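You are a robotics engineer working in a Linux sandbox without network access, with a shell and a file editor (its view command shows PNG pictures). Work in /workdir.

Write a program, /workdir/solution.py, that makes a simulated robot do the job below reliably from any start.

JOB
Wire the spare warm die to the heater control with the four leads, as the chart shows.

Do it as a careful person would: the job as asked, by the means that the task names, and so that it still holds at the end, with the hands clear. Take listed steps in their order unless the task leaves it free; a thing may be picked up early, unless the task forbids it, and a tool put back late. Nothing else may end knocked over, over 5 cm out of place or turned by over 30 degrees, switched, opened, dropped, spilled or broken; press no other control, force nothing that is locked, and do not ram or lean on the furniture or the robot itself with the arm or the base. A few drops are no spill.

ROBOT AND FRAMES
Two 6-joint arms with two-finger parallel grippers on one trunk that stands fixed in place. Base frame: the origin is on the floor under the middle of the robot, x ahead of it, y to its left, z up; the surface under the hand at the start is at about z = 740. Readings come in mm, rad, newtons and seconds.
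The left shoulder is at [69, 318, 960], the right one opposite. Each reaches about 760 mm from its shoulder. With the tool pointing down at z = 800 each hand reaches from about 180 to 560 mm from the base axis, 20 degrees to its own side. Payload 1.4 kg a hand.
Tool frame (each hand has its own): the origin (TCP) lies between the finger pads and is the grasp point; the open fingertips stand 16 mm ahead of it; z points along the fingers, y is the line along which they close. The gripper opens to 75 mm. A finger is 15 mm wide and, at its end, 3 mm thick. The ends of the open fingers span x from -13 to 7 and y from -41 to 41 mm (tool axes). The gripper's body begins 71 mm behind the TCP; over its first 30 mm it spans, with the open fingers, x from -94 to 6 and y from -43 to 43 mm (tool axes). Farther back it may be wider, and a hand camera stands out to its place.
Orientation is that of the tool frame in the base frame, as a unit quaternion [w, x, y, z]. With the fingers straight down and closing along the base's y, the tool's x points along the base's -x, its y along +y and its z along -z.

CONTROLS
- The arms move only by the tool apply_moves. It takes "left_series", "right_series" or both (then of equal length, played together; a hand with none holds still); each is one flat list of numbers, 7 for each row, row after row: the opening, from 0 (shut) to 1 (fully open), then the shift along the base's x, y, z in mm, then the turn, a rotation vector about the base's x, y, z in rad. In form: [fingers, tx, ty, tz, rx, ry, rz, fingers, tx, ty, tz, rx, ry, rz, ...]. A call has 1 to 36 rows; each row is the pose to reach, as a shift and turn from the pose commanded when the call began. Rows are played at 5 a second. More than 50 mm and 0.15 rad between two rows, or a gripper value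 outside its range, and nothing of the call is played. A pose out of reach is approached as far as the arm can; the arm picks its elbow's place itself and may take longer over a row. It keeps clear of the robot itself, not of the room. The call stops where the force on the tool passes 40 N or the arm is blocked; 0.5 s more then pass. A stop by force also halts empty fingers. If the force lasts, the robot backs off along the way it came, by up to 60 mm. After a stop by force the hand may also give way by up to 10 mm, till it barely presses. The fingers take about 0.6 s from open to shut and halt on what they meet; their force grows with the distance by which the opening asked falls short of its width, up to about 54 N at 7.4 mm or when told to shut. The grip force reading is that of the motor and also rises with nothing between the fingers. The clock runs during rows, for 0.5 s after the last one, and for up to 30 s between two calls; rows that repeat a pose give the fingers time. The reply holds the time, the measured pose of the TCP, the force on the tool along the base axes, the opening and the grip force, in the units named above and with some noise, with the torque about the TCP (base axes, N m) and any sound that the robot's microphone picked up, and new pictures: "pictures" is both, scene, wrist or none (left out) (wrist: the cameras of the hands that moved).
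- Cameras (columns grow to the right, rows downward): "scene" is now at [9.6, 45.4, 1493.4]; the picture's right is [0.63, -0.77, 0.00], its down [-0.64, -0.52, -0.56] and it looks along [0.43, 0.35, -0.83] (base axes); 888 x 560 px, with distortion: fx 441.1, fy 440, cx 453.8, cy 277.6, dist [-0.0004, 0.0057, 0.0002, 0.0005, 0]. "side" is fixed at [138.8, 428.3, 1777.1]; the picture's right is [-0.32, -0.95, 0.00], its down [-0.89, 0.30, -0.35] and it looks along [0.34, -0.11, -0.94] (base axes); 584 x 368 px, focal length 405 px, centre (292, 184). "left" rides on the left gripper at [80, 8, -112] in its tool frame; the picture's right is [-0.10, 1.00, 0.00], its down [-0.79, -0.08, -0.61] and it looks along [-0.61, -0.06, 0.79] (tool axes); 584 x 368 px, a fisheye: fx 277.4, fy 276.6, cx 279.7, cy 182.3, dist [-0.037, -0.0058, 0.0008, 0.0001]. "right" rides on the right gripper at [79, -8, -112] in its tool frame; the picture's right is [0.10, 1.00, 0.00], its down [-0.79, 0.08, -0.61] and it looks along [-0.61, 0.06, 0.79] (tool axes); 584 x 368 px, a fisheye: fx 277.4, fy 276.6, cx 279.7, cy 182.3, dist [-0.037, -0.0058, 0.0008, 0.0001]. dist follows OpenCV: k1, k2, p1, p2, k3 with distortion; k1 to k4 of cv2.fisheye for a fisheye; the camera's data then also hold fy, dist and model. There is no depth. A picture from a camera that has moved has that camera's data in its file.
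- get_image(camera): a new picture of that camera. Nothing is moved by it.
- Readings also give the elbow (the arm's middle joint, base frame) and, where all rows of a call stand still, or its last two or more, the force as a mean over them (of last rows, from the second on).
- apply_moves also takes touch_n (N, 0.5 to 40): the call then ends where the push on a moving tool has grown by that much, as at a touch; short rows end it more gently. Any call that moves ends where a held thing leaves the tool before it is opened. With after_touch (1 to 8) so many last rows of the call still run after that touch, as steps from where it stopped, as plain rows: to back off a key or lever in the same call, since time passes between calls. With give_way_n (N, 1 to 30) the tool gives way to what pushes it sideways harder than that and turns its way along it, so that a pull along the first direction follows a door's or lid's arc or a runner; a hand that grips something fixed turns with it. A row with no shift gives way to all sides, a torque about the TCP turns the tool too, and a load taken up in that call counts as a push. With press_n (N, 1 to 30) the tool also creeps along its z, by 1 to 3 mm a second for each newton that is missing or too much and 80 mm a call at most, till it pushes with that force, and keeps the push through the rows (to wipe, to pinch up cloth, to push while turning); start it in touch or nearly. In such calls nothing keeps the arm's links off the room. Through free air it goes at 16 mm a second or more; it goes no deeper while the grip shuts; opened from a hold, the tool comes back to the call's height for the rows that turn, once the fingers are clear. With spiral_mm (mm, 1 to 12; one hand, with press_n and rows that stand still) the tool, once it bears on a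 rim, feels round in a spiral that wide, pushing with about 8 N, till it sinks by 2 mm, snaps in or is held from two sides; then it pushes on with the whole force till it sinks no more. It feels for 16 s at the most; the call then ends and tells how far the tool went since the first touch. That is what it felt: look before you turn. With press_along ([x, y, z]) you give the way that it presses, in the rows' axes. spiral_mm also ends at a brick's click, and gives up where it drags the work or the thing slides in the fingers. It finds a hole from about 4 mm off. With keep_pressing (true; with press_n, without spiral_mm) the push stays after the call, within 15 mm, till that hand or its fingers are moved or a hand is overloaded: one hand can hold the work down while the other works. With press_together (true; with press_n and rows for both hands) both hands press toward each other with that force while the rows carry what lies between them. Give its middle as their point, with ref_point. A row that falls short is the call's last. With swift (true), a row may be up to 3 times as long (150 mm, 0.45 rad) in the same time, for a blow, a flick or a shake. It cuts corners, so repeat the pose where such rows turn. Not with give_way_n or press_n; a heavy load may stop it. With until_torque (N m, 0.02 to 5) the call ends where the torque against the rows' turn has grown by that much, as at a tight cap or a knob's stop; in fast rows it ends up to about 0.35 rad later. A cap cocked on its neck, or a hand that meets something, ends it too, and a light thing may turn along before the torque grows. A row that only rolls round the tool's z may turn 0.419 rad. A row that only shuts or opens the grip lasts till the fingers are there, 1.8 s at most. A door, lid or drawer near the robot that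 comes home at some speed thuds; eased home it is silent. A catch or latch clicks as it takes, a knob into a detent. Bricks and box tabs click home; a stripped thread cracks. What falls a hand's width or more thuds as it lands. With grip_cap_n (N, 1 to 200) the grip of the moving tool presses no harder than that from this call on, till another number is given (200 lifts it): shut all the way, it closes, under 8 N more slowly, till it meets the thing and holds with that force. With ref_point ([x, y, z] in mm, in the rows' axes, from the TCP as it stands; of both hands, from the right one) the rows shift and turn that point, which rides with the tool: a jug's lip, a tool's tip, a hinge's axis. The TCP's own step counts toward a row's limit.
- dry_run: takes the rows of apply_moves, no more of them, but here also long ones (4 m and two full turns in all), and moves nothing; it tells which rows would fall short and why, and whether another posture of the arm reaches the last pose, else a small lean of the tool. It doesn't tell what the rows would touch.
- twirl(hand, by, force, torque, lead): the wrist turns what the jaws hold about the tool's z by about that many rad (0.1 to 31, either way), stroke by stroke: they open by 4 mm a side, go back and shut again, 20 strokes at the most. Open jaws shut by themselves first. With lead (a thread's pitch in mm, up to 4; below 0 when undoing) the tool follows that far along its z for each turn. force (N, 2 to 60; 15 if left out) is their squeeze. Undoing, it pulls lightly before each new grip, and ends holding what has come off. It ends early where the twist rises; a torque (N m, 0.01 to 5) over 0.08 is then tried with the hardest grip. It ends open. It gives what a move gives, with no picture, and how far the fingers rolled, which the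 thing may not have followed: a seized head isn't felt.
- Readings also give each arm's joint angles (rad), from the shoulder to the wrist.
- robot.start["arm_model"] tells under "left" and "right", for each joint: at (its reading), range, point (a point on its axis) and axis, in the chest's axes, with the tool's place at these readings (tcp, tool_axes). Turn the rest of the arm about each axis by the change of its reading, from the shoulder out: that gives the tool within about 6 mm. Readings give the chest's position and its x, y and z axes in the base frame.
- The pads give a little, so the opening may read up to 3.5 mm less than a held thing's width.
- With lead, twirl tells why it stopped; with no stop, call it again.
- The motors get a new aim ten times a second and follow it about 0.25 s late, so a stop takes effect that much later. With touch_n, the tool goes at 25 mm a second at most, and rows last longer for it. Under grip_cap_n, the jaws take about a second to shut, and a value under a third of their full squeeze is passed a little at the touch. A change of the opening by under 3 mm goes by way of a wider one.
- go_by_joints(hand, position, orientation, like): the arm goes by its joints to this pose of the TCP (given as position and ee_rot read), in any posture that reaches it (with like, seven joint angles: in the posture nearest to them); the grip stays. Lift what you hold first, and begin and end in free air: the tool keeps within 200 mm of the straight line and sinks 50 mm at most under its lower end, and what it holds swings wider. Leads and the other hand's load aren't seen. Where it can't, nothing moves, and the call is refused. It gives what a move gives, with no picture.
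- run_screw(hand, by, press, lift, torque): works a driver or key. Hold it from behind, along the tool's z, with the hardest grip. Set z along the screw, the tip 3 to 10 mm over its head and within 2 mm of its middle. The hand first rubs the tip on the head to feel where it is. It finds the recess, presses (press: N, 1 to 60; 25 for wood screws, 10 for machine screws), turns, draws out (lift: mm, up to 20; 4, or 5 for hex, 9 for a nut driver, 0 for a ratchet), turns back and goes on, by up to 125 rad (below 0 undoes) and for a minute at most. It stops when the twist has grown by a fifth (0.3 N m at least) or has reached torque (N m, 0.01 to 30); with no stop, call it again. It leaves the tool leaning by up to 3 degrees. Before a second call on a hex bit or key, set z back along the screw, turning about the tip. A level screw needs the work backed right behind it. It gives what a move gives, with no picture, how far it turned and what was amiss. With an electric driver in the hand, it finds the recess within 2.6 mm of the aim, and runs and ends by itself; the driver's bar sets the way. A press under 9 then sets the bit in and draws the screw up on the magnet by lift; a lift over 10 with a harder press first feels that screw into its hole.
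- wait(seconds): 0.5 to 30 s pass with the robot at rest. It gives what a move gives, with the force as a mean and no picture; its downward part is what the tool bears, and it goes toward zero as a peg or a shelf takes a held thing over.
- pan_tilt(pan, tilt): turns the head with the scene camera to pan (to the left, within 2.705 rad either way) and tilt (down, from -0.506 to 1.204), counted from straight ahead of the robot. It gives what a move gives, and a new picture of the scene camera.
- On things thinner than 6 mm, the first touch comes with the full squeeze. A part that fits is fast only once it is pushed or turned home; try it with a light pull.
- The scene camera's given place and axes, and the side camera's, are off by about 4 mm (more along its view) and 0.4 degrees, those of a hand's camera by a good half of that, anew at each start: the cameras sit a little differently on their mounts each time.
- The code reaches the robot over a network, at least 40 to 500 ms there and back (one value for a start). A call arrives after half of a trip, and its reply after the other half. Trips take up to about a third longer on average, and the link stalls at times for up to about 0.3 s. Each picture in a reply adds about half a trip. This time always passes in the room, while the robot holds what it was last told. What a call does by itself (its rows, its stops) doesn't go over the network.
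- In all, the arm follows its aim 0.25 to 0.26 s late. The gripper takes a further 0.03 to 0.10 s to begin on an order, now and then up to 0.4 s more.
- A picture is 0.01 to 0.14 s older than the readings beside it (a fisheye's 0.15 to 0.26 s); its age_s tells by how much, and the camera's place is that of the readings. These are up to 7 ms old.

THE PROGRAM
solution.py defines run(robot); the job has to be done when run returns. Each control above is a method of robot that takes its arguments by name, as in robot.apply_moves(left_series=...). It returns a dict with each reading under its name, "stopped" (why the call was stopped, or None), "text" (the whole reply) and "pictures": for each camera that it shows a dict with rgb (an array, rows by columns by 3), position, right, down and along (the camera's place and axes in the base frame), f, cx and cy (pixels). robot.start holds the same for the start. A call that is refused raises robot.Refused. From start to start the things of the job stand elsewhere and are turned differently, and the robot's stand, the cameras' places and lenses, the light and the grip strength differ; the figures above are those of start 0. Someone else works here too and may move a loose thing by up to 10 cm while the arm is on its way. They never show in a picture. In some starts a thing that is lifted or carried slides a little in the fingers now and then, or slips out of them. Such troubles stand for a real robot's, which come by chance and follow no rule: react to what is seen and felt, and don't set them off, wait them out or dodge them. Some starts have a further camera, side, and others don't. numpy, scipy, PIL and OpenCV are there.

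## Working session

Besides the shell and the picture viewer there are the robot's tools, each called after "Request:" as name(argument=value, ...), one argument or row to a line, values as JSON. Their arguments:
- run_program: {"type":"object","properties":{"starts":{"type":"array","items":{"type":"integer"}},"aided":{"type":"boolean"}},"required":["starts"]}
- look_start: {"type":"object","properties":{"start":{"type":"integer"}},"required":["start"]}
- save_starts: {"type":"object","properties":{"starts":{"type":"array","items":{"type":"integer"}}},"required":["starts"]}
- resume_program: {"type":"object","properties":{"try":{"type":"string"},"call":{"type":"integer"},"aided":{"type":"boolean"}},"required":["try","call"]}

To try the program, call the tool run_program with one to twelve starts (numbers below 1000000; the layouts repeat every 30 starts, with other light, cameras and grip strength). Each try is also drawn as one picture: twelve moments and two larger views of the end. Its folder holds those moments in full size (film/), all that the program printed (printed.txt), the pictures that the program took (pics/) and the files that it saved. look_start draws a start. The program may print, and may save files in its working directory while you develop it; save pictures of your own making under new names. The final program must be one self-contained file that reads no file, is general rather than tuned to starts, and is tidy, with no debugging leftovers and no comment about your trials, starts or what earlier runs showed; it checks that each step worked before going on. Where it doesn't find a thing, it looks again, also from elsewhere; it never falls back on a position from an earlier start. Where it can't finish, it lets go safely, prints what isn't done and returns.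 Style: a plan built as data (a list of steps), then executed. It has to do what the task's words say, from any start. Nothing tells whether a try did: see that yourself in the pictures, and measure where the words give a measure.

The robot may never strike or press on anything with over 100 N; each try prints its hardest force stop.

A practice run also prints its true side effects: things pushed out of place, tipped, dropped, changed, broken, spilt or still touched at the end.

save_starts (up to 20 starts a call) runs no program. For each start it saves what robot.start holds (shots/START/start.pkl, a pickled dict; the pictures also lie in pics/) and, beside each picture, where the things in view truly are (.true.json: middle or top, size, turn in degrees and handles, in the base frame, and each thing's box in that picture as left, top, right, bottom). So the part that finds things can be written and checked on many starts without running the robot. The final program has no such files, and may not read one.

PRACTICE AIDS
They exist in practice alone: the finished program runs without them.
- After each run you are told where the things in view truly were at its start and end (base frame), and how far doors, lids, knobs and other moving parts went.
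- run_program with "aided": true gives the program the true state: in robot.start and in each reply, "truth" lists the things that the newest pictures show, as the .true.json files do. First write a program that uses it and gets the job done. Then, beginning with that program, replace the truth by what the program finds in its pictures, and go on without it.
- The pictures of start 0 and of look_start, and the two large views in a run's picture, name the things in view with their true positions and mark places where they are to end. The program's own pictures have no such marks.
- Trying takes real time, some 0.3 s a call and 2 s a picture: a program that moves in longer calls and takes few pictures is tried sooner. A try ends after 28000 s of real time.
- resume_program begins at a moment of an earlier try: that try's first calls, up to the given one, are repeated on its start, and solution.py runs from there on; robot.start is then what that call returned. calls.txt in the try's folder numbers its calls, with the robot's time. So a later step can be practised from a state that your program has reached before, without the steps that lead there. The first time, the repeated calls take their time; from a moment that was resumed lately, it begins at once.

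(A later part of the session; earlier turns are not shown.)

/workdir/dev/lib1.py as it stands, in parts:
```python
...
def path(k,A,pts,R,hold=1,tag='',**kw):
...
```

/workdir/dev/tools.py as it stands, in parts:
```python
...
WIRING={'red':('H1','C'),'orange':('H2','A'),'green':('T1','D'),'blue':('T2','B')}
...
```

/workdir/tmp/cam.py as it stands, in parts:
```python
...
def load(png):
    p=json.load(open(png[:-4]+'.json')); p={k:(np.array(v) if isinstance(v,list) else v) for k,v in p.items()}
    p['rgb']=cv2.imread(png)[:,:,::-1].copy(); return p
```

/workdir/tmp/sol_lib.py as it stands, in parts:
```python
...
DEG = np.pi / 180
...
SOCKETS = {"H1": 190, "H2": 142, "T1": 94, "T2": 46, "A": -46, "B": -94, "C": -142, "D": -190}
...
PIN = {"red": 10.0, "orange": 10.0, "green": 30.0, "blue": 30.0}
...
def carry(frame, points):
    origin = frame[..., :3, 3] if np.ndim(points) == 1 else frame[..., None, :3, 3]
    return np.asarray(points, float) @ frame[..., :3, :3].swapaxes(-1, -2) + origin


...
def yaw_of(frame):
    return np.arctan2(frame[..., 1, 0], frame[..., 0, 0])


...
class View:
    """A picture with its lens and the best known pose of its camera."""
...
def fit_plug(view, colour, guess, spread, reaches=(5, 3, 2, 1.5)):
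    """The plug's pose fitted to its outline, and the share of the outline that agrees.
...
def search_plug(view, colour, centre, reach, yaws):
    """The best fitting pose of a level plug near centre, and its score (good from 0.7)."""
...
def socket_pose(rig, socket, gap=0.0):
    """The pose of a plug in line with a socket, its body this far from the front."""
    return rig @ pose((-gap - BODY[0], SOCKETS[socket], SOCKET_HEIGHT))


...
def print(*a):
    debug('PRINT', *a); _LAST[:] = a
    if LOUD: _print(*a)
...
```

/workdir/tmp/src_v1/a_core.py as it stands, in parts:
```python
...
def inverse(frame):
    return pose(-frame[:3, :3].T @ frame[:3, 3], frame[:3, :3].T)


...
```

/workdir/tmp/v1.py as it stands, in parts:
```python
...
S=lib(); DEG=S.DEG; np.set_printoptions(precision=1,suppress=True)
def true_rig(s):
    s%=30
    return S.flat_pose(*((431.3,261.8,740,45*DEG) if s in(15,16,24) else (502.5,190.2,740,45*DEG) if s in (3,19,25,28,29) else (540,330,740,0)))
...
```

```bash
cd /workdir; cat > tmp/v6.py <<'E'
import sys,re,glob; sys.path.insert(0,'dev'); sys.path.insert(0,'tmp')
from tools import *
from v1 import true_rig,S,DEG
D=pickle.load(open('tmp/surveys.pkl','rb')); H={}
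for run,n,pic,truth,rig,seated in D:
    if run[:3] not in('024','026'): continue
    v=S.View(pic); T=true_rig(int(run.split('start')[1]))
    for c in S.PIN:
        for so in WIRING[c]:
            if so in seated:
                p,sc=S.search_plug(v,c,S.socket_pose(rig,so,10)[:3,3],15,[S.yaw_of(rig)]); g0=S.carry(S.inverse(S.socket_pose(rig,so)),p[:3,3])
                f,sh=S.fit_plug(v,c,p,np.r_[3,3,.01,.01,.01,6*DEG],(2,1.5,1.5)); g=S.carry(S.inverse(S.socket_pose(rig,so)),f[:3,3])
                q=min([S.carry(S.inverse(T),np.array(t['centre']))-(-15 if S.PIN[c]==10 else -5,S.SOCKETS[so],45) for t in truth if t['name']==c+' plug'],key=np.linalg.norm)
                H.setdefault((run,so),[]).append((n,g0[0],g[0],g[1],q[0],q[1]))
for k,h in H.items():
    h=np.array(h); d=h-h[0]
    if len(h)>5: print(k,len(h),'first %.1f %.1f'%tuple(h[0,1:3]),'search d %.1f..%.1f'%(d[:,1].min(),d[:,1].max()),'fit d %.1f..%.1f'%(d[:,2].min(),d[:,2].max()),'aside %.1f'%abs(d[:,3]).max(),' true %.1f %.1f'%(d[:,4].min(),abs(d[:,5]).max()))
E
python3 tmp/v6.py
```

```text
('024_start0', 'T2') 9 first 0.0 0.1 search d 0.0..0.0 fit d -0.2..0.2 aside 0.2  true 0.0 0.0
('024_start0', 'B') 7 first -0.0 0.2 search d 0.0..1.0 fit d -0.4..0.2 aside 0.1  true 0.0 0.0
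('024_start0', 'T1') 6 first -1.0 -0.9 search d 0.0..1.0 fit d -0.0..0.2 aside 0.2  true 0.0 0.0
('024_start1', 'T1') 14 first 1.0 0.3 search d -0.0..0.5 fit d -0.1..0.3 aside 0.2  true 0.0 0.0
('024_start1', 'D') 12 first -0.0 -0.6 search d 0.0..0.0 fit d -0.5..0.0 aside 0.1  true 0.0 0.0
('024_start1', 'T2') 11 first 1.0 0.6 search d 0.0..0.0 fit d 0.0..0.2 aside 0.3  true 0.0 0.0
('024_start1', 'B') 9 first 0.0 -0.1 search d -0.0..0.0 fit d -1.1..0.1 aside 0.5  true -1.0 0.0
('024_start1', 'H1') 8 first 1.0 0.4 search d -1.0..0.0 fit d -0.7..0.0 aside 0.4  true 0.0 0.0
('024_start15', 'D') 13 first 1.4 1.6 search d 0.0..0.0 fit d -0.5..0.0 aside 0.2  true 0.0 0.0
('024_start15', 'C') 8 first 0.7 0.7 search d -1.4..0.7 fit d -0.0..0.4 aside 0.2  true 0.0 0.7
('024_start19', 'T1') 18 first -2.2 -0.2 search d 0.0..1.4 fit d -0.3..0.1 aside 0.5  true -0.7 0.7
('024_start19', 'D') 16 first -1.5 -0.5 search d -1.4..0.0 fit d -0.7..0.0 aside 0.4  true -0.7 0.7
('024_start19', 'T2') 15 first -1.5 -1.4 search d -0.7..0.0 fit d -0.3..0.1 aside 0.4  true 0.0 0.0
('024_start19', 'B') 10 first -0.5 -1.1 search d -1.4..0.0 fit d -0.4..0.0 aside 0.0  true 0.0 0.0
('024_start19', 'C') 8 first -1.2 -1.0 search d 0.0..0.4 fit d -0.1..0.1 aside 0.2  true 0.0 0.0
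('024_start19', 'H1') 6 first -1.2 -1.1 search d -1.4..0.0 fit d -0.7..0.2 aside 0.3  true 0.0 0.0
('026_start15', 'T1') 27 first -2.2 -1.3 search d 0.0..0.7 fit d -0.6..0.3 aside 0.5  true 0.0 0.7
('026_start15', 'D') 25 first 1.4 1.1 search d -0.7..0.0 fit d -0.3..0.4 aside 0.5  true 0.0 0.0
('026_start15', 'H1') 23 first -5.1 -3.9 search d -1.7..1.4 fit d -2.4..0.7 aside 1.9  true -2.1 2.1
('026_start15', 'C') 19 first -0.1 0.8 search d 0.0..0.0 fit d -0.6..0.3 aside 0.5  true 0.0 0.0
('026_start15', 'B') 18 first -0.1 0.3 search d -1.1..0.7 fit d -0.2..0.3 aside 0.3  true -0.7 0.7
('026_start15', 'A') 11 first -0.4 -0.5 search d -1.1..0.0 fit d -0.4..0.5 aside 1.3  true -0.7 1.4
('026_start3', 'T1') 11 first 0.6 0.9 search d 0.0..0.0 fit d -0.3..0.0 aside 0.2  true 0.0 0.0
('026_start3', 'D') 9 first -0.1 -0.2 search d -1.4..0.0 fit d -0.6..0.3 aside 0.2  true 0.0 0.0
('026_start3', 'H1') 8 first 3.4 2.3 search d -1.4..0.0 fit d -0.3..0.2 aside 0.0  true 0.0 0.0
('026_start3', 'C') 7 first -0.4 -0.3 search d 0.0..0.0 fit d -0.3..0.0 aside 0.2  true 0.0 0.0
('026_start3', 'B') 6 first -0.4 -0.4 search d 0.0..0.7 fit d -0.1..0.2 aside 0.2  true 0.0 0.0
('026_start4', 'C') 10 first -1.5 -1.8 search d 0.0..0.0 fit d -0.1..0.1 aside 0.3  true 0.0 0.0
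('026_start4', 'H1') 8 first -1.0 -1.7 search d -0.5..0.0 fit d -0.0..0.4 aside 0.7  true 0.0 0.0
('026_start4', 'T1') 7 first -2.5 -1.7 search d 0.0..1.0 fit d -0.0..0.6 aside 0.5  true 0.0 0.0
('026_start4', 'D') 6 first -1.0 -1.8 search d -1.0..0.0 fit d -0.2..0.1 aside 0.3  true 0.0 0.0
('026_start5', 'C') 28 first -1.0 -1.9 search d 0.0..0.0 fit d -0.2..0.0 aside 0.2  true 0.0 0.0
('026_start5', 'H1') 26 first 0.0 -0.3 search d -1.0..0.0 fit d -0.8..0.1 aside 1.4  true 0.0 1.0
('026_start5', 'D') 25 first -1.0 -2.6 search d -0.0..1.0 fit d 0.0..0.7 aside 0.2  true 0.0 0.0
('026_start5', 'T1') 23 first -0.0 -0.3 search d 0.0..0.0 fit d -0.0..0.4 aside 0.6  true 0.0 0.0
('026_start5', 'T2') 22 first -1.0 -0.9 search d 0.0..1.0 fit d 0.0..0.5 aside 0.2  true 0.0 0.0
('026_start5', 'H2') 14 first 0.0 -1.0 search d -1.0..0.0 fit d -0.4..0.1 aside 0.4  true -1.0 0.0
('026_start5', 'A') 13 first -2.5 -2.7 search d -1.5..1.0 fit d -0.6..0.4 aside 1.9  true -1.0 2.0
```

```bash
cd /workdir; ls -la src dev; wc -l src/*.py; cat dev/mk.sh
```

```text
dev:
total 88
drwxr-xr-x  2 agent agent 4096 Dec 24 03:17 .
drwxr-xr-x 10 agent agent 4096 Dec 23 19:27 ..
-rw-r--r--  1 agent agent  955 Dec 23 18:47 e1.py
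-rw-r--r--  1 agent agent  963 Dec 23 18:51 e2.py
-rw-r--r--  1 agent agent 1411 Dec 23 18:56 e3.py
-rw-r--r--  1 agent agent  714 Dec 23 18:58 e4.py
-rw-r--r--  1 agent agent 1483 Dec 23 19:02 e5.py
-rw-r--r--  1 agent agent  264 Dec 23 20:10 ed.py
-rw-r--r--  1 agent agent 3080 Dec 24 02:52 harness.py
-rw-r--r--  1 agent agent 1502 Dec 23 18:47 lib0.py
-rw-r--r--  1 agent agent 1935 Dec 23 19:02 lib1.py
-rw-r--r--  1 agent agent 1832 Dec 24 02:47 maps.py
-rwxr-xr-x  1 agent agent  183 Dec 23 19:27 mk.sh
-rw-r--r--  1 agent agent 2140 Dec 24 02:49 replan.py
-rwxr-xr-x  1 agent agent  129 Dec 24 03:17 seg
-rw-r--r--  1 agent agent 1375 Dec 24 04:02 sum.py
-rw-r--r--  1 agent agent 4626 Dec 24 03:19 tools.py
-rw-r--r--  1 agent agent 1950 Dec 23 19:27 x1.py
-rw-r--r--  1 agent agent 3538 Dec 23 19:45 x2.py
-rw-r--r--  1 agent agent 1947 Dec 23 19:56 x3.py
-rw-r--r--  1 agent agent  867 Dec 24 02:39 x4.py

src:
total 104
drwxr-xr-x  2 agent agent  4096 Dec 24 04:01 .
drwxr-xr-x 10 agent agent  4096 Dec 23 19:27 ..
-rw-r--r--  1 agent agent  7157 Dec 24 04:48 a_core.py
-rw-r--r--  1 agent agent  5912 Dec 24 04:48 b_fronts.py
-rw-r--r--  1 agent agent  4791 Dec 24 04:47 c_plugs.py
-rw-r--r--  1 agent agent  7951 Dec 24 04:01 d_survey.py
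-rw-r--r--  1 agent agent  2570 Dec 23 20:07 d_tchart.py
-rw-r--r--  1 agent agent  3408 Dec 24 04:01 e_kin.py
-rw-r--r--  1 agent agent  6587 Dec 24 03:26 f_arm.py
-rw-r--r--  1 agent agent 23972 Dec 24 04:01 g_cell.py
-rw-r--r--  1 agent agent 19232 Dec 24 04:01 h_skills.py
-rw-r--r--  1 agent agent  1703 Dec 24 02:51 i_run.py
  186 src/a_core.py
  119 src/b_fronts.py
   93 src/c_plugs.py
  151 src/d_survey.py
   47 src/d_tchart.py
   62 src/e_kin.py
  132 src/f_arm.py
  380 src/g_cell.py
  376 src/h_skills.py
   37 src/i_run.py
 1583 total
#!/bin/bash
# mk.sh [experiment.py]: build solution.py with the dev harness
cd /workdir; cat src/*.py $1 dev/harness.py > solution.py; python3 -m py_compile solution.py && echo built
```

```bash
cd /workdir; cat src/a_core.py src/c_plugs.py
```

```text
"""Wire the spare warm die to the heater control with four leads, as the chart shows.

Lengths are in mm, poses are 4 x 4 matrices or stacks of them. The rig's frame lies on the bench midway between
the two box fronts, x into the boxes, y to the left. A plug's frame lies in the middle of its
body, x along the pin.
"""

import copy
import functools
import itertools

import cv2
import numpy as np
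from numpy.linalg import inv as inverse
from scipy import ndimage
from scipy.optimize import least_squares
from scipy.sparse.csgraph import dijkstra
from scipy.spatial.transform import Rotation

BENCH = 740.0
X, Y, Z = np.eye(3)
DEG = np.pi / 180

# The parts.
SOCKETS = {"H1": 190, "H2": 142, "T1": 94, "T2": 46, "A": -46, "B": -94, "C": -142, "D": -190}
SOCKET_HEIGHT = 45.0
BOX_SIZE = (92.0, 208.0)
BOX_MIDDLE = 118.0
BOX_HEIGHTS = {1: 101.0, -1: 83.0}  # the heater on the left, the die holder on the right
RIG_BOXES = [((0, 14, 0), (92, 223, 101)), ((0, -223, 0), (92, -14, 83)), ((25, -145, 0), (80, -90, 130)), ((-4, -252, 0), (96, 252, 6))]
BENCH_EDGE = -300.0
CHART_BOX = ((110, -330, 0), (450, 330, 330))
BODY = np.array([14.0, 7.0, 7.0])
ROUNDING = 2.0
BOOT = 12.0
CABLE_RADIUS, CABLE_LENGTH = 2.5, 450.0
PIN = {"red": 10.0, "orange": 10.0, "green": 30.0, "blue": 30.0}
HUES = {"red": (-28, 13), "orange": (15, 68), "green": (85, 165), "blue": (188, 252)}
VIVID = {"red": 0.36, "orange": 0.36, "green": 0.2, "blue": 0.3}  # chroma over brightness that is surely a lead


# ---------------------------------------------------------------- geometry

def turn(vector):
    return Rotation.from_rotvec(vector).as_matrix()


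def about(axis, angle):
    return turn(np.multiply.outer(angle, axis))


def turn_vector(rotation):
    return Rotation.from_matrix(rotation[:3, :3]).as_rotvec()


def pose(place=(0, 0, 0), rotation=np.eye(3)):
    out = np.zeros(max(np.shape(place)[:-1], np.shape(rotation)[:-2]) + (4, 4))
    out[..., :3, :3], out[..., :3, 3], out[..., 3, 3] = rotation, place, 1
    return out


def flat_pose(x, y, z, yaw):
    return pose(np.stack(np.broadcast_arrays(x, y, z), axis=-1), about(Z, yaw))


def small_pose(step):
    return pose(step[:3], turn(step[3:6]))


def carry(frame, points):
    origin = frame[..., :3, 3] if np.ndim(points) == 1 else frame[..., None, :3, 3]
    return np.asarray(points, float) @ frame[..., :3, :3].swapaxes(-1, -2) + origin


def shifted(frame, shift):
    return pose(frame[..., :3, 3] + shift, frame[..., :3, :3])


def difference(frame, other):
    """The shift and the turn that lead from other to frame."""
    return frame[:3, 3] - other[:3, 3], turn_vector(frame[:3, :3] @ other[:3, :3].T)


def yaw_of(frame):
    return np.arctan2(frame[..., 1, 0], frame[..., 0, 0])


def spot(points):
    """Places on the bench as complex numbers."""
    return points[..., 0] + 1j * points[..., 1]


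def wrap(angle):
    return (angle + np.pi) % (2 * np.pi) - np.pi


def ramp(value, low, high):
    return np.clip((value - low) / (high - low), 0, 1)


def blur(image, sigma):
    return cv2.GaussianBlur(image, (0, 0), sigma)


def sample(image, pixels):
    pixels = np.asarray(pixels, np.float32)
    return cv2.remap(image, pixels[..., 0], pixels[..., 1], cv2.INTER_LINEAR)


def likeness(image, look, noise=3.0):
    """Normalised correlation of look at each place in image; plain areas score low."""
    look = (look - look.mean()) / (look.std() * look.size)
    rows, cols = np.array(image.shape) - look.shape + 1
    mean, square = (cv2.blur(power, look.shape[::-1], anchor=(0, 0))[:rows, :cols] for power in (image, image * image))
    return cv2.matchTemplate(image, look, cv2.TM_CCORR) / np.sqrt(np.maximum(square - mean * mean, 0) + noise ** 2)


def robust_fit(residuals, spread, start=0.0):
    """Parameters that minimise residuals (in sigmas), held near zero by their prior spread."""
    spread = np.asarray(spread, float)

    def cost(change):
        r = residuals(start + change * spread)
        return np.r_[np.sign(r) * np.sqrt(4 * np.log1p(r * r / 4)), start / spread + change]

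    return start + least_squares(cost, np.zeros(len(spread)), method="lm", xtol=1e-5, ftol=1e-5).x * spread


class View:
    """A picture with its lens and the best known pose of its camera."""

    def __init__(self, picture):
        self.rgb = picture["rgb"]
        self.focal = np.array([picture["f"], picture.get("fy", picture["f"])])
        self.centre = np.array([picture["cx"], picture["cy"]])
        self.dist = np.array(picture.get("dist", np.zeros(5)), float)
        self.fisheye = picture.get("model") == "fisheye"
        axes = np.column_stack([picture[key] for key in ("right", "down", "along")])
        self.pose = pose(picture["position"], turn(turn_vector(axes)))
        self.grey = self.rgb.astype(np.float32).mean(axis=2)
        self._colour, self._paints = None, {}

    def project(self, points, camera=None):
        local = carry(inverse(self.pose if camera is None else camera), points)
        k = self.dist
        if self.fisheye:
            radius = np.maximum(np.hypot(local[..., 0], local[..., 1]), 1e-9)
            angle = np.minimum(np.arctan2(radius, local[..., 2]), 1.7)
            a2 = angle * angle
            plane = local[..., :2] * (angle * (1 + a2 * (k[0] + a2 * (k[1] + a2 * (k[2] + a2 * k[3])))) / radius)[..., None]
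        else:
            x, y = (np.clip(local[..., i] / np.maximum(local[..., 2], 1), -2, 2) for i in (0, 1))
            r2 = x * x + y * y
            gain = 1 + r2 * (k[0] + r2 * (k[1] + r2 * k[4]))
            plane = np.stack([x * gain + 2 * k[2] * x * y + k[3] * (r2 + 2 * x * x),
                              y * gain + 2 * k[3] * x * y + k[2] * (r2 + 2 * y * y)], axis=-1)
        return plane * self.focal + self.centre

    def colour(self):
        """Hue, chroma and brightness, with the colour cast taken out."""
        if self._colour is None:
            rgb = blur(self.rgb.astype(np.float32), 0.5)
            top, low = rgb.max(axis=2), rgb.min(axis=2)
            neutral = (top > 70) & (top < 245) & (top - low < 0.27 * top)
            cast = np.median(rgb[neutral] / top[neutral][:, None], axis=0) if neutral.sum() > 200 else np.ones(3)
            rgb = np.minimum(rgb * (cast.max() / cast), 255).astype(np.float32)
            a = rgb[..., 0] - (rgb[..., 1] + rgb[..., 2]) / 2
            b = (rgb[..., 1] - rgb[..., 2]) * 0.866
            self._colour = np.arctan2(b, a) / DEG, np.hypot(a, b), rgb.max(axis=2)
        return self._colour

    def tint(self, colour):
        """Chroma where the hue is that of this lead, else zero."""
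        hue, chroma, _ = self.colour()
        low, high = HUES[colour]
        off = np.abs((hue - (low + high) / 2 + 180) % 360 - 180)
        return (chroma * ramp((high - low) / 2 - off, -2, 3)).astype(np.float32)

    def paint(self, colour):
        """How surely (0 to 1) each pixel shows this lead."""
        if colour not in self._paints:
            share = self.tint(colour) / (np.minimum(self.colour()[2], 170) + 18)
            self._paints[colour] = ramp(share / VIVID[colour], 0.36, 1).astype(np.float32)
        return self._paints[colour]


# ---------------------------------------------------------------- plugs

CORNERS = np.array(list(itertools.product((-1, 1), repeat=3))) * (BODY - ROUNDING)
EDGE_INSET = 0.3  # pixels by which the colour ends inside the outline


def outline_edges(view, tint, plug, reach):
    """Points round the plug's outline: place in the plug, outward normal, pixel of the colour's edge."""
    corners = view.project(carry(plug, CORNERS))
    scale = view.focal[0] / np.linalg.norm(plug[:3, 3] - view.pose[:3, 3])
    hull = cv2.convexHull(corners.astype(np.float32), returnPoints=False).ravel()
    boot = view.project(carry(plug, np.outer(-BODY[0] - np.linspace(0, BOOT + 12, 12), X)))
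    steps = np.arange(-reach - 2.5, reach + 2.51, 0.5)
    found = []
    for a, b in zip(hull, np.roll(hull, -1)):
        side = corners[b] - corners[a]
        length = np.linalg.norm(side)
        normal = np.array([side[1], -side[0]]) / max(length, 1e-6)
        normal *= np.sign(normal @ (corners[a] - corners.mean(axis=0)))
        count = int(length / 2)
        for share in (np.arange(count) + 0.5) / max(count, 1):
            rim = corners[a] + share * side + normal * ROUNDING * scale
            if np.linalg.norm(boot - rim, axis=1).min() < 4.2 * scale:
                continue
            line = sample(tint, (rim + steps[:, None] * normal)[None])[0]
            inside, outside = line[:-10], line[10:]
            fall = (line[3:-7] - line[7:-3]) * (outside < 0.5 * inside) * (inside > 8)
            best = np.argmax(fall * np.exp(-0.5 * (steps[5:-5] / reach) ** 2))
            if fall[best] > 3:
                slope = np.maximum(-np.diff(line[best + 1:best + 10]), 0) ** 2
                edge = slope @ (steps[best + 1:best + 9] + 0.25) / slope.sum()
                found.append((CORNERS[a] + share * (CORNERS[b] - CORNERS[a]), normal, rim + edge * normal))
            else:
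                found.append(None)
    seen = [item for item in found if item]
    return [np.array(column) for column in zip(*seen)], len(found)


def fit_plug(view, colour, guess, spread, reaches=(5, 3, 2, 1.5)):
    """The plug's pose fitted to its outline, and the share of the outline that agrees.

    spread tells how far guess may be off: along and about the plug's own axes.
    """
    tint, step, share = view.tint(colour), np.zeros(6), 0.0
    for reach in reaches:
        edges, total = outline_edges(view, tint, guess @ small_pose(step), reach)
        if not edges or len(edges[0]) < 6:
            return guess, 0.0
        places, normals, pixels = edges

        def misses(change):
            points = carry(guess @ small_pose(change), places)
            rounding = ROUNDING * view.focal[0] / np.linalg.norm(points - view.pose[:3, 3], axis=1)
            return ((pixels - view.project(points)) * normals).sum(axis=1) - rounding + EDGE_INSET

        step = robust_fit(lambda change: misses(change) / (0.35 * reach), spread, step)
        share = (np.abs(misses(step)) < 1.0).sum() / total
    return guess @ small_pose(step), share


# Points round a plug, seen from above, with their outward normals.
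RIM = np.array([(x, y * 7, 0, 0, y, 0) for x in (-10, -5, 0, 5, 10) for y in (-1, 1)]
               + [(x * 14, y, 0, x, 0, 0) for x in (-1, 1) for y in (-4.5, -3.5, 3.5, 4.5)], float)
STUBS = np.array([[(-26 - run * np.cos(bend), run * np.sin(bend), -1 - run / 8) for run in (5, 10, 15, 20)]
                  for bend in np.linspace(-0.6, 0.6, 7)])


def search_plug(view, colour, centre, reach, yaws):
    """The best fitting pose of a level plug near centre, and its score (good from 0.7)."""
    paint = view.paint(colour)

    def best_of(centre, offsets, yaws):
        places = centre + np.array([(x, y, 0) for x in offsets for y in offsets])
        best = -np.inf, None
        for yaw in yaws:
            def painted(points):
                return sample(paint, view.project(places[:, None] + points.reshape(-1, 3) @ about(Z, yaw).T))

            sight = about(Z, -yaw) @ (centre - view.pose[:3, 3])
            upward = np.outer(np.sign(RIM[:, 3:] @ sight), Z)
            inside = painted(RIM[:, :3] - 2.5 * RIM[:, 3:] + 4.5 * upward)
            outside = painted(RIM[:, :3] + 2.5 * RIM[:, 3:] + 8.5 * upward)
            behind, ahead = (painted(STUBS * (way, 1, 1)).reshape(len(places), len(STUBS), -1).mean(axis=2).max(axis=1) for way in (1, -1))
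            scores = (inside - outside).mean(axis=1) + 0.3 * (behind - ahead)
            if scores.max() > best[0]:
                best = scores.max(), flat_pose(*places[scores.argmax()], yaw)
        return best

    _, plug = best_of(centre, np.arange(-reach, reach + 1, 2.5), yaws)
    score, plug = best_of(plug[:3, 3], np.arange(-3, 3.1, 1), yaw_of(plug) + np.arange(-12, 13, 3) * DEG)
    return plug, score
```

```bash
cd /workdir; cat src/d_survey.py src/e_kin.py src/f_arm.py src/i_run.py
```

```text
# ---------------------------------------------------------------- the view from above

def bench_map(view, image, height, centre, half_size, scale, yaw=0.0):
    """image straightened onto a level plane, up being along yaw; and the place of each pixel."""
    right, up = grid(*half_size, scale)
    points = carry(flat_pose(*centre[:2], BENCH + height, yaw), np.stack([up, -right, 0 * up], axis=-1))
    return sample(image, view.project(points)), points


def top_looks(scale):
    """The looks of the two box tops: each with its middle in the rig's frame."""
    right, up = grid(BOX_SIZE[1] / 2 - 3, BOX_SIZE[0] / 2 - 3, scale)
    depth = up + BOX_SIZE[0] / 2
    for side, height in BOX_HEIGHTS.items():
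        middle = side * BOX_MIDDLE
        look = sum(ink(name, right - middle + y, depth - 16) for name, y in SOCKETS.items() if side * y > 0)
        if side > 0:
            look = -look - (0.5 + 0.5 * np.cos(right * 2 * np.pi / 10.05)) * (np.abs(right) < 73) * (np.abs(depth - 61) < 22)
        else:
            look = look + 0.25 * (np.abs(right) < 60) * (depth > 32)
        yield np.array([BOX_SIZE[0] / 2, middle, height]), blur(look.astype(np.float32), 1.2 * scale)


def find_rig(view, near):
    """The rig's frame from the looks of the box tops, and how well they match."""
    scale, half = 0.5, np.array([350.0, 350.0])
    looks = list(top_looks(scale))

    def search(centre, half, yaws):
        best = 0.0, pose(centre)
        for yaw in yaws:
            total = 0
            for (middle, look), weight in zip(looks, (0.6, 0.4)):
                margin = np.array(look.shape[::-1]) // 2 / scale
                image, _ = bench_map(view, view.grey, middle[2], centre + about(Z, yaw) @ middle, half + margin, scale, yaw)
                total = total + weight * likeness(image, look, 8)
            value, offset = peak(total)
            if value > best[0] and offset is not None:
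                best = value, flat_pose(*(centre + about(Z, yaw) @ (X * offset[1] - Y * offset[0]) / scale)[:2], BENCH, yaw)
        return best

    value, rig = search(near, half, np.angle(spot(near)) + np.arange(-81, 82, 3) * DEG)
    value, rig = search(rig[:3, 3], half / 25, yaw_of(rig) + np.arange(-3, 3.1, 0.5) * DEG)
    return rig, value


def box_distance(points, boxes):
    """The distance of each point from the nearest of some boxes (low corner, high corner); negative inside."""
    boxes = np.asarray(boxes, float)
    beyond = np.maximum(boxes[:, 0] - points[..., None, :], points[..., None, :] - boxes[:, 1])
    return (np.linalg.norm(np.maximum(beyond, 0), axis=-1) + np.minimum(beyond.max(axis=-1), 0)).min(axis=-1)


def plug_boxes(sockets):
    """Boxes round the plugs in these sockets."""
    return [((-45, SOCKETS[name] - 9, SOCKET_HEIGHT - 10), (0, SOCKETS[name] + 9, SOCKET_HEIGHT + 9)) for name in sockets]


def hidden(view, rig, points, boxes):
    """Which points of the bench lie behind some boxes, as the camera sees it."""
    eye, points = carry(inverse(rig), view.pose[:3, 3]), carry(inverse(rig), points)
    covered = np.zeros(points.shape[:-1], bool)
    for box in np.array(boxes):
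        shares = (box[:, None, None] - eye) / (points - eye + 1e-9)
        covered |= shares.min(axis=0).max(axis=-1) < np.minimum(shares.max(axis=0).min(axis=-1), 1)
    return covered


def cable_points(paint, points, scale, spacing):
    """Places along the middle of the cable in a straightened map, and the cable's yaw at each."""
    smooth, radius = blur(paint, 1.5 * scale), round(9 * scale)
    free = np.pad(np.ones((len(paint) - 2 * radius, paint.shape[1] - 2 * radius), np.uint8), radius)
    rows, cols = np.nonzero(smooth > 0.3)
    disc = np.hypot(*grid(radius, radius, 1)) <= radius
    found = []
    for index in np.argsort(-smooth[rows, cols]):
        row, col = rows[index], cols[index]
        if free[row, col]:
            cv2.circle(free, (int(col), int(row)), round(spacing * scale), 0, -1)
            window = np.s_[row - radius:row + radius + 1, col - radius:col + radius + 1]
            near, weights = points[window][disc][:, :2], paint[window][disc] ** 2 + 1e-6
            spreads, axes = np.linalg.eigh(np.cov(near.T, aweights=weights))
            if spreads[0] < 0.4 * spreads[1]:
                across = axes[:, 0] @ (np.average(near, axis=0, weights=weights) - points[row, col, :2])
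                found.append((*(points[row, col, :2] + across * axes[:, 0]), np.arctan2(axes[1, 1], axes[0, 1])))
    return np.reshape(found, (-1, 3))


class Lead:
    """What a picture shows of a lead on the bench: its loose plugs, and (x, y, yaw) along its cable."""

    def __init__(self, view, colour, paint, points, scale, loose_ends):
        thick = blur(paint, 5 * scale)
        tops = np.argwhere((thick > 0.55) & (thick == cv2.dilate(thick, np.ones((round(30 * scale),) * 2))))
        found = [search_plug(view, colour, np.r_[points[row, col, :2], BENCH + BODY[2]], 7.5, np.arange(0, 360, 15) * DEG) for row, col in tops[:12]]
        self.plugs = []
        for plug, score in sorted(found, key=lambda item: -item[1]):
            if score > 0.9 and len(self.plugs) < loose_ends and all(np.linalg.norm(plug[:2, 3] - other[:2, 3]) > 20 for other in self.plugs):
                self.plugs.append(plug)
        self.cable = cable_points(paint, points, scale, 9)
        for plug in self.plugs:
            self.cable = self.cable[np.linalg.norm(self.cable[:, :2] - plug[:2, 3], axis=1) > 24]
        self.spots = spot(self.cable)
        parts = [(self.spots, CABLE_RADIUS)]
        for plug in self.plugs:
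            for first, last, radius in ((-BODY[0] - BOOT, -BODY[0], 4), (-8, 8, BODY[1]), (BODY[0], BODY[0] + PIN[colour] - 3, 3)):
                parts.append((spot(carry(plug, np.outer(np.linspace(first, last, 4), X))), radius))
        self.outline = np.concatenate([places for places, _ in parts])
        self.radii = np.concatenate([np.full(len(places), radius) for places, radius in parts])

    def trace(self, origin):
        """For each point of the cable, the places that lead from it to origin."""
        places = np.r_[self.spots, origin]
        hops = places[:, None] - places
        askew = np.abs(np.sin(np.angle(hops) - np.r_[self.cable[:, 2], 0]))
        askew[:, -1] = 0
        _, before = dijkstra(np.abs(hops) * (1 + np.abs(hops) / 15 + askew + askew.T) + 1e-6, indices=len(places) - 1, return_predecessors=True)
        paths = []
        for index in range(len(self.spots)):
            path = [index]
            while before[path[-1]] >= 0:
                path.append(before[path[-1]])
            paths.append(places[path])
        return paths


def socket_pose(rig, socket, gap=0.0):
    """The pose of a plug in line with a socket, its body this far from the front."""
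    return rig @ pose((-gap - BODY[0], SOCKETS[socket], SOCKET_HEIGHT))


def find_gap(view, rig, socket, colour):
    """How far the body of a plug in this socket stands from the front; None if there is no such plug."""
    plug, score = search_plug(view, colour, socket_pose(rig, socket, 10)[:3, 3], 15, [yaw_of(rig)])
    ahead, aside, _ = carry(inverse(socket_pose(rig, socket)), plug[:3, 3])
    debug("gap", socket, round(-ahead, 1), round(aside, 1), round(score, 2))  #D
    return -ahead if score > 0.5 and abs(aside) < 7 and -ahead < PIN[colour] else None


def find_leads(view, rig, filled):
    """The leads on the bench, given the sockets that each of them fills."""
    scale, leads = 0.5, {}
    area = carry(rig, (-40, 0, 0)), (585, 265), scale, yaw_of(rig)
    _, points = bench_map(view, view.grey, 4, *area)
    seen = ~hidden(view, rig, points, RIG_BOXES[:3] + [CHART_BOX])
    for colour, sockets in filled.items():
        paint = bench_map(view, view.paint(colour), 4, *area)[0] * seen * ~hidden(view, rig, points, plug_boxes(sockets))
        leads[colour] = Lead(view, colour, paint, points, scale, 2 - len(sockets))
    return leads


# ---------------------------------------------------------------- the arm's build

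# Each link: the shift to its joint and that joint's axis. Then the shift to the TCP.
LINKS = [((0, 0, 0), Z), ((20, 0, 0), Y), ((0, 0, 264), Y), ((-60, 0, 245), Y), ((0, 0, 74), X), ((0, 0, 0), Z)]
TOOL_OFFSET = np.array([44.0, 0.0, 166.3])
HAND_MIDDLE = np.array([-35.0, 0.0, -100.0])
CAMERA_PLACE, CAMERA_AXIS = np.array([80.0, 0.0, -112.0]), np.array([-0.61, 0.0, 0.79])
FINGER = np.array([(16, -4, 3), (4, -15, 7), (-8, -26, 11), (-20, -37, 15), (-33, -49, 20), (-47, -86, 25)])  # z, least x, thickness
FULL_OPENING = 75.0
JOINT_RANGES = np.array([(-2.55, 2.55), (-1.53, 2.05), (0.55, 3.05), (-1.53, 1.53), (-1.53, 1.53), (-2.05, 2.05)])
JOINT_STIFFNESS = np.array([80e3, 80e3, 80e3, 10e3, 10e3, 10e3])  # N mm per rad
JOINT_GIVE = np.array([0.75, 0.75, 0.9, 2.9, 2.9, 2.9]) * 1e-6  # rad per N mm that the readings do not show
HAND_WEIGHT = 20.0


def tool_pose(place, yaw, pitch, roll=0.0):
    """Fingers down, then leant to point along yaw by pitch, then rolled about that level direction."""
    return pose(place, about(Z, yaw) @ about(X, roll) @ about(Y, np.pi - pitch))


def chain(shoulder, joints):
    """The frames of the six joints and of the tool."""
    frames = [pose(shoulder)]
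    for (shift, axis), angle in zip(LINKS, joints.T):
        frames.append(frames[-1] @ pose(shift, about(axis, angle)))
    return frames[1:] + [frames[-1] @ pose(TOOL_OFFSET)]


def solve_joints(shoulder, tool):
    """The joint angles for a tool pose, with the elbow up; the arm is stretched if it falls short."""
    x, y, z = (carry(tool, -TOOL_OFFSET) - shoulder).T
    azimuth = np.arctan2(y, x)
    axes = about(Z, -azimuth) @ tool[..., :3, :3]
    lean = np.arctan2(axes[..., 0, 2], axes[..., 2, 2])
    out = np.hypot(x, y) - LINKS[1][0][0] - LINKS[4][0][2] * np.sin(lean)
    up = z - LINKS[4][0][2] * np.cos(lean)
    upper, (back, _, along) = LINKS[2][0][2], LINKS[3][0]
    fore = np.hypot(back, along)
    bend = np.arccos(np.clip((out * out + up * up - upper * upper - fore * fore) / (2 * upper * fore), -1, 1))
    bend = np.maximum(bend, JOINT_RANGES[2, 0] + np.arctan2(back, along))
    lift = np.arctan2(out, up) - np.arctan2(fore * np.sin(bend), upper + fore * np.cos(bend))
    elbow = bend - np.arctan2(back, along)
    tilt, spin = -np.arcsin(np.clip(axes[..., 1, 2], -1, 1)), np.arctan2(axes[..., 1, 0], axes[..., 1, 1])
    return np.stack([azimuth, lift, elbow, wrap(lean - lift - elbow), tilt, spin], axis=-1)


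def joint_room(joints):
    return np.minimum(joints - JOINT_RANGES[:, 0], JOINT_RANGES[:, 1] - joints).min(axis=-1)


@functools.lru_cache(maxsize=None)
def hand_points(opening, fineness=1):
    """Points on the skin of fingers, gripper and hand camera, in the tool's frame."""
    points, steps = [], np.linspace(0, len(FINGER) - 1, (len(FINGER) - 1) * fineness + 1)
    for z, front, thick in zip(*(np.interp(steps, range(len(FINGER)), column) for column in FINGER.T)):
        points += itertools.product(np.linspace(front, 6.5, 2 + int(-front / 30)), (-opening / 2 - thick, opening / 2 + thick), (z,))
    points += itertools.product(np.linspace(-94, 6, 4), (-43, 0, 43), (-71, -101))
    points += itertools.product((-84, -4), (-40, 40), (-140, -180, -220))
    points += itertools.product((70, 89, 108), (-23, 0, 23), (-103, -123, -143))
    return np.array(points, float)


# ---------------------------------------------------------------- moving

class Setback(Exception):
    """A step did not work out; the text says why."""


class Arm:
    """One arm, moved in true poses: the errors of its joints and camera mount are learnt from pictures."""

    # How far off they may be: the joints' zeros, the arm's foot, and the shift and turn of the camera's mount.
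    ERROR_SPREAD = np.r_[np.array([1, 0.7, 0.7, 2.5, 2.5, 3]) * DEG, 20, 20, 8, [2.5] * 3, [0.3 * DEG] * 3]

    def __init__(self, robot, side):
        self.robot, self.side = robot, side
        self.shoulder = np.array([60.0, 300.0 if side == "left" else -300.0, 960.0])
        self.errors, self.sightings = np.zeros(len(self.ERROR_SPREAD)), []
        self.take(robot.start)
        self.aim, self.opening, self.snapped = self.reading, min(self.width, FULL_OPENING), False

    def take(self, reply):
        w, *axis = reply[f"{self.side}_ee_rot"]
        self.reading = pose(reply[f"{self.side}_position"], Rotation.from_quat([*axis, w]).as_matrix())
        self.width = reply[f"{self.side}_grip_width"]

    def joints(self, tool):
        return solve_joints(self.shoulder, tool)

    def tool_at(self, joints):
        return chain(self.shoulder, joints)[-1]

    def swings(self, joints, point):
        """How a point of the tool moves as each joint turns."""
        *frames, tool = chain(self.shoulder, joints)
        axes = np.stack([frame[..., :3, :3] @ axis for frame, (_, axis) in zip(frames, LINKS)], axis=-2)
        return np.cross(axes, carry(tool, [point]) - np.stack([frame[..., :3, 3] for frame in frames], axis=-2))

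    def joint_errors(self, joints, errors):
        return errors[:6] - JOINT_GIVE * HAND_WEIGHT * self.swings(joints, HAND_MIDDLE)[..., 2]

    def corrected(self, reading, errors):
        joints = self.joints(reading)
        tool = self.tool_at(joints + self.joint_errors(joints, errors)) @ inverse(self.tool_at(joints)) @ reading
        return shifted(tool, errors[6:9])

    def learn(self, view, points, pixels):
        """Refit the errors to all landmarks seen so far."""
        self.sightings.append((view, points, pixels))
        readings, mounts = np.stack([(seen.reading, seen.mount) for seen, _, _ in self.sightings], axis=1)

        def misses(errors):
            cameras = self.corrected(readings, errors) @ mounts @ small_pose(errors[9:])
            return np.concatenate([(seen.project(known, camera) - found).ravel() for (seen, known, found), camera in zip(self.sightings, cameras)])

        for slack in (10, 1.5) if len(self.sightings) < 4 else (1.5,):
            self.errors = robust_fit(lambda errors: misses(errors) / slack, self.ERROR_SPREAD, self.errors)

    @property
    def tool(self):
        return self.corrected(self.reading, self.errors)

    def read_joints(self, tool):
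        """The joints' readings at a true pose."""
        joints = self.joints(shifted(tool, -self.errors[6:9]))
        return joints - self.joint_errors(joints, self.errors)

    def order(self, tool, force=(0, 0, 0), point=(0, 0, 0)):
        """The pose to command so that the soft arm gets to a true pose and pushes with force at a point of the tool."""
        joints = self.read_joints(tool)
        return self.tool_at(joints + self.swings(joints, point) @ force * (1 / JOINT_STIFFNESS + JOINT_GIVE))

    @property
    def loaded_tool(self):
        """The true pose while the arm pushes on something."""
        joints = self.joints(self.reading)
        give = JOINT_GIVE * JOINT_STIFFNESS * (joints - self.joints(self.aim))
        return self.corrected(self.tool_at(joints + give), self.errors)

    def play(self, orders, opening=None, step=35.0, hold=1, touching=False, look=False):
        """Go through commanded poses in short rows. Gives the last reply."""
        if opening is not None:
            self.opening = opening
        poses = [self.aim]
        for goal in orders:
            begin = poses[-1]
            shift, twist = difference(goal, begin)
            count = int(max(np.linalg.norm(shift) / step, np.linalg.norm(twist) / 0.11)) + 1
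            poses += [pose(begin[:3, 3] + shift * k / count, turn(twist * k / count) @ begin[:3, :3]) for k in range(1, count + 1)]
        poses = poses[1:] + poses[-1:] * (hold + look)
        while poses:
            batch, poses = poses[:20], poses[20:]
            options = {"pictures": "wrist"} if look and not poses else {}
            reply = self.robot.apply_moves(**self.series(batch), **options)
            self.take(reply)
            self.snapped |= "snap" in reply["text"]
            self.aim = batch[-1]
            if reply["stopped"] or "out of reach" in reply["text"] and not touching and np.linalg.norm(difference(self.aim, self.reading)[0]) > 8:
                self.aim = self.reading
                return reply
        if not touching:
            shift, twist = difference(self.reading, self.aim)
            self.aim = pose(self.aim[:3, 3] + 0.7 * shift, turn(0.7 * twist) @ self.aim[:3, :3])
        return reply

    def series(self, orders):
        """Commanded poses as the robot takes them."""
        rows = [np.zeros(7)]
        for goal in orders:
            shift, twist = difference(goal, self.aim)
            if twist @ rows[-1][4:] < -1:
                twist *= 1 - 2 * np.pi / np.linalg.norm(twist)
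            rows.append(np.r_[self.opening / FULL_OPENING, shift, twist])
        return {f"{self.side}_series": np.ravel(rows[1:]).tolist()}

    def can_follow(self, route):
        """Whether the robot's own body lets the hand go through these true poses."""
        return "short" not in self.robot.dry_run(**self.series(self.order(route)))["text"]

    def view(self, reply=None):
        """What the hand's camera sees, from its true pose."""
        pictures = reply["pictures"] if reply and self.side in reply["pictures"] else self.robot.get_image(camera=self.side)["pictures"]
        view = View(pictures[self.side])
        view.reading, view.mount = self.reading, inverse(self.reading) @ view.pose
        view.pose = self.tool @ view.mount @ small_pose(self.errors[9:])
        return view

    def sweep(self, begin, end):
        """Poses from about begin to about end, with all joints turning evenly and within their ranges."""
        first, last = (np.clip(self.read_joints(tool), *(JOINT_RANGES + (0.06, -0.06)).T) for tool in (begin, end))
        count = min(int(np.abs(last - first).max() / 0.1) + 2, 30)
        return self.corrected(self.tool_at(np.linspace(first, last, count)), self.errors)


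# ---------------------------------------------------------------- the plan

def wiring_steps(job):
    """Both ends of each lead, beginning with the lead that lies nearest to the boxes. Later rounds see to what had to be put off."""

    def nearness(colour):
        places = job.plan.local(job.plan.leads[colour].outline)
        return places.real.mean() if len(places) else np.inf

    return [(f"plug in the {colour} lead", job.connect, (colour, daring))
            for daring in DARINGS for colour in sorted(job.wiring, key=nearness, reverse=True)]


def execute(steps):
    """Do the steps in their order. Gives those that failed."""
    failed = []
    for title, action, arguments in steps:
        try:
            action(*arguments)
        except Setback as setback:
            print(f"Could not {title}: {setback}")
            failed.append(title)
    return failed


def run(robot):
    job = Job(robot)
    preparation = [("move the arms out of the view", job.clear_view, ()), ("find the boxes", job.find_boxes, ()),
                   ("read the chart", job.read_wiring, ()), ("calibrate the hand", job.calibrate, ()), ("find the leads", job.survey, ())]
    for step in preparation:
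        if execute([step]) and execute([step]):
            print("Not done: no lead is plugged in.")
            return
    execute(wiring_steps(job) + [("let go", job.let_go, ()), ("take the hand away", job.park, ())])
    missing = [f"{colour} in {socket}" for colour, sockets in job.wiring.items() for socket in sockets
               if socket not in job.plan.seated - job.unsure]
    print("Not done: " + ", ".join(missing) if missing else "All four leads are plugged in as the chart shows.")
```

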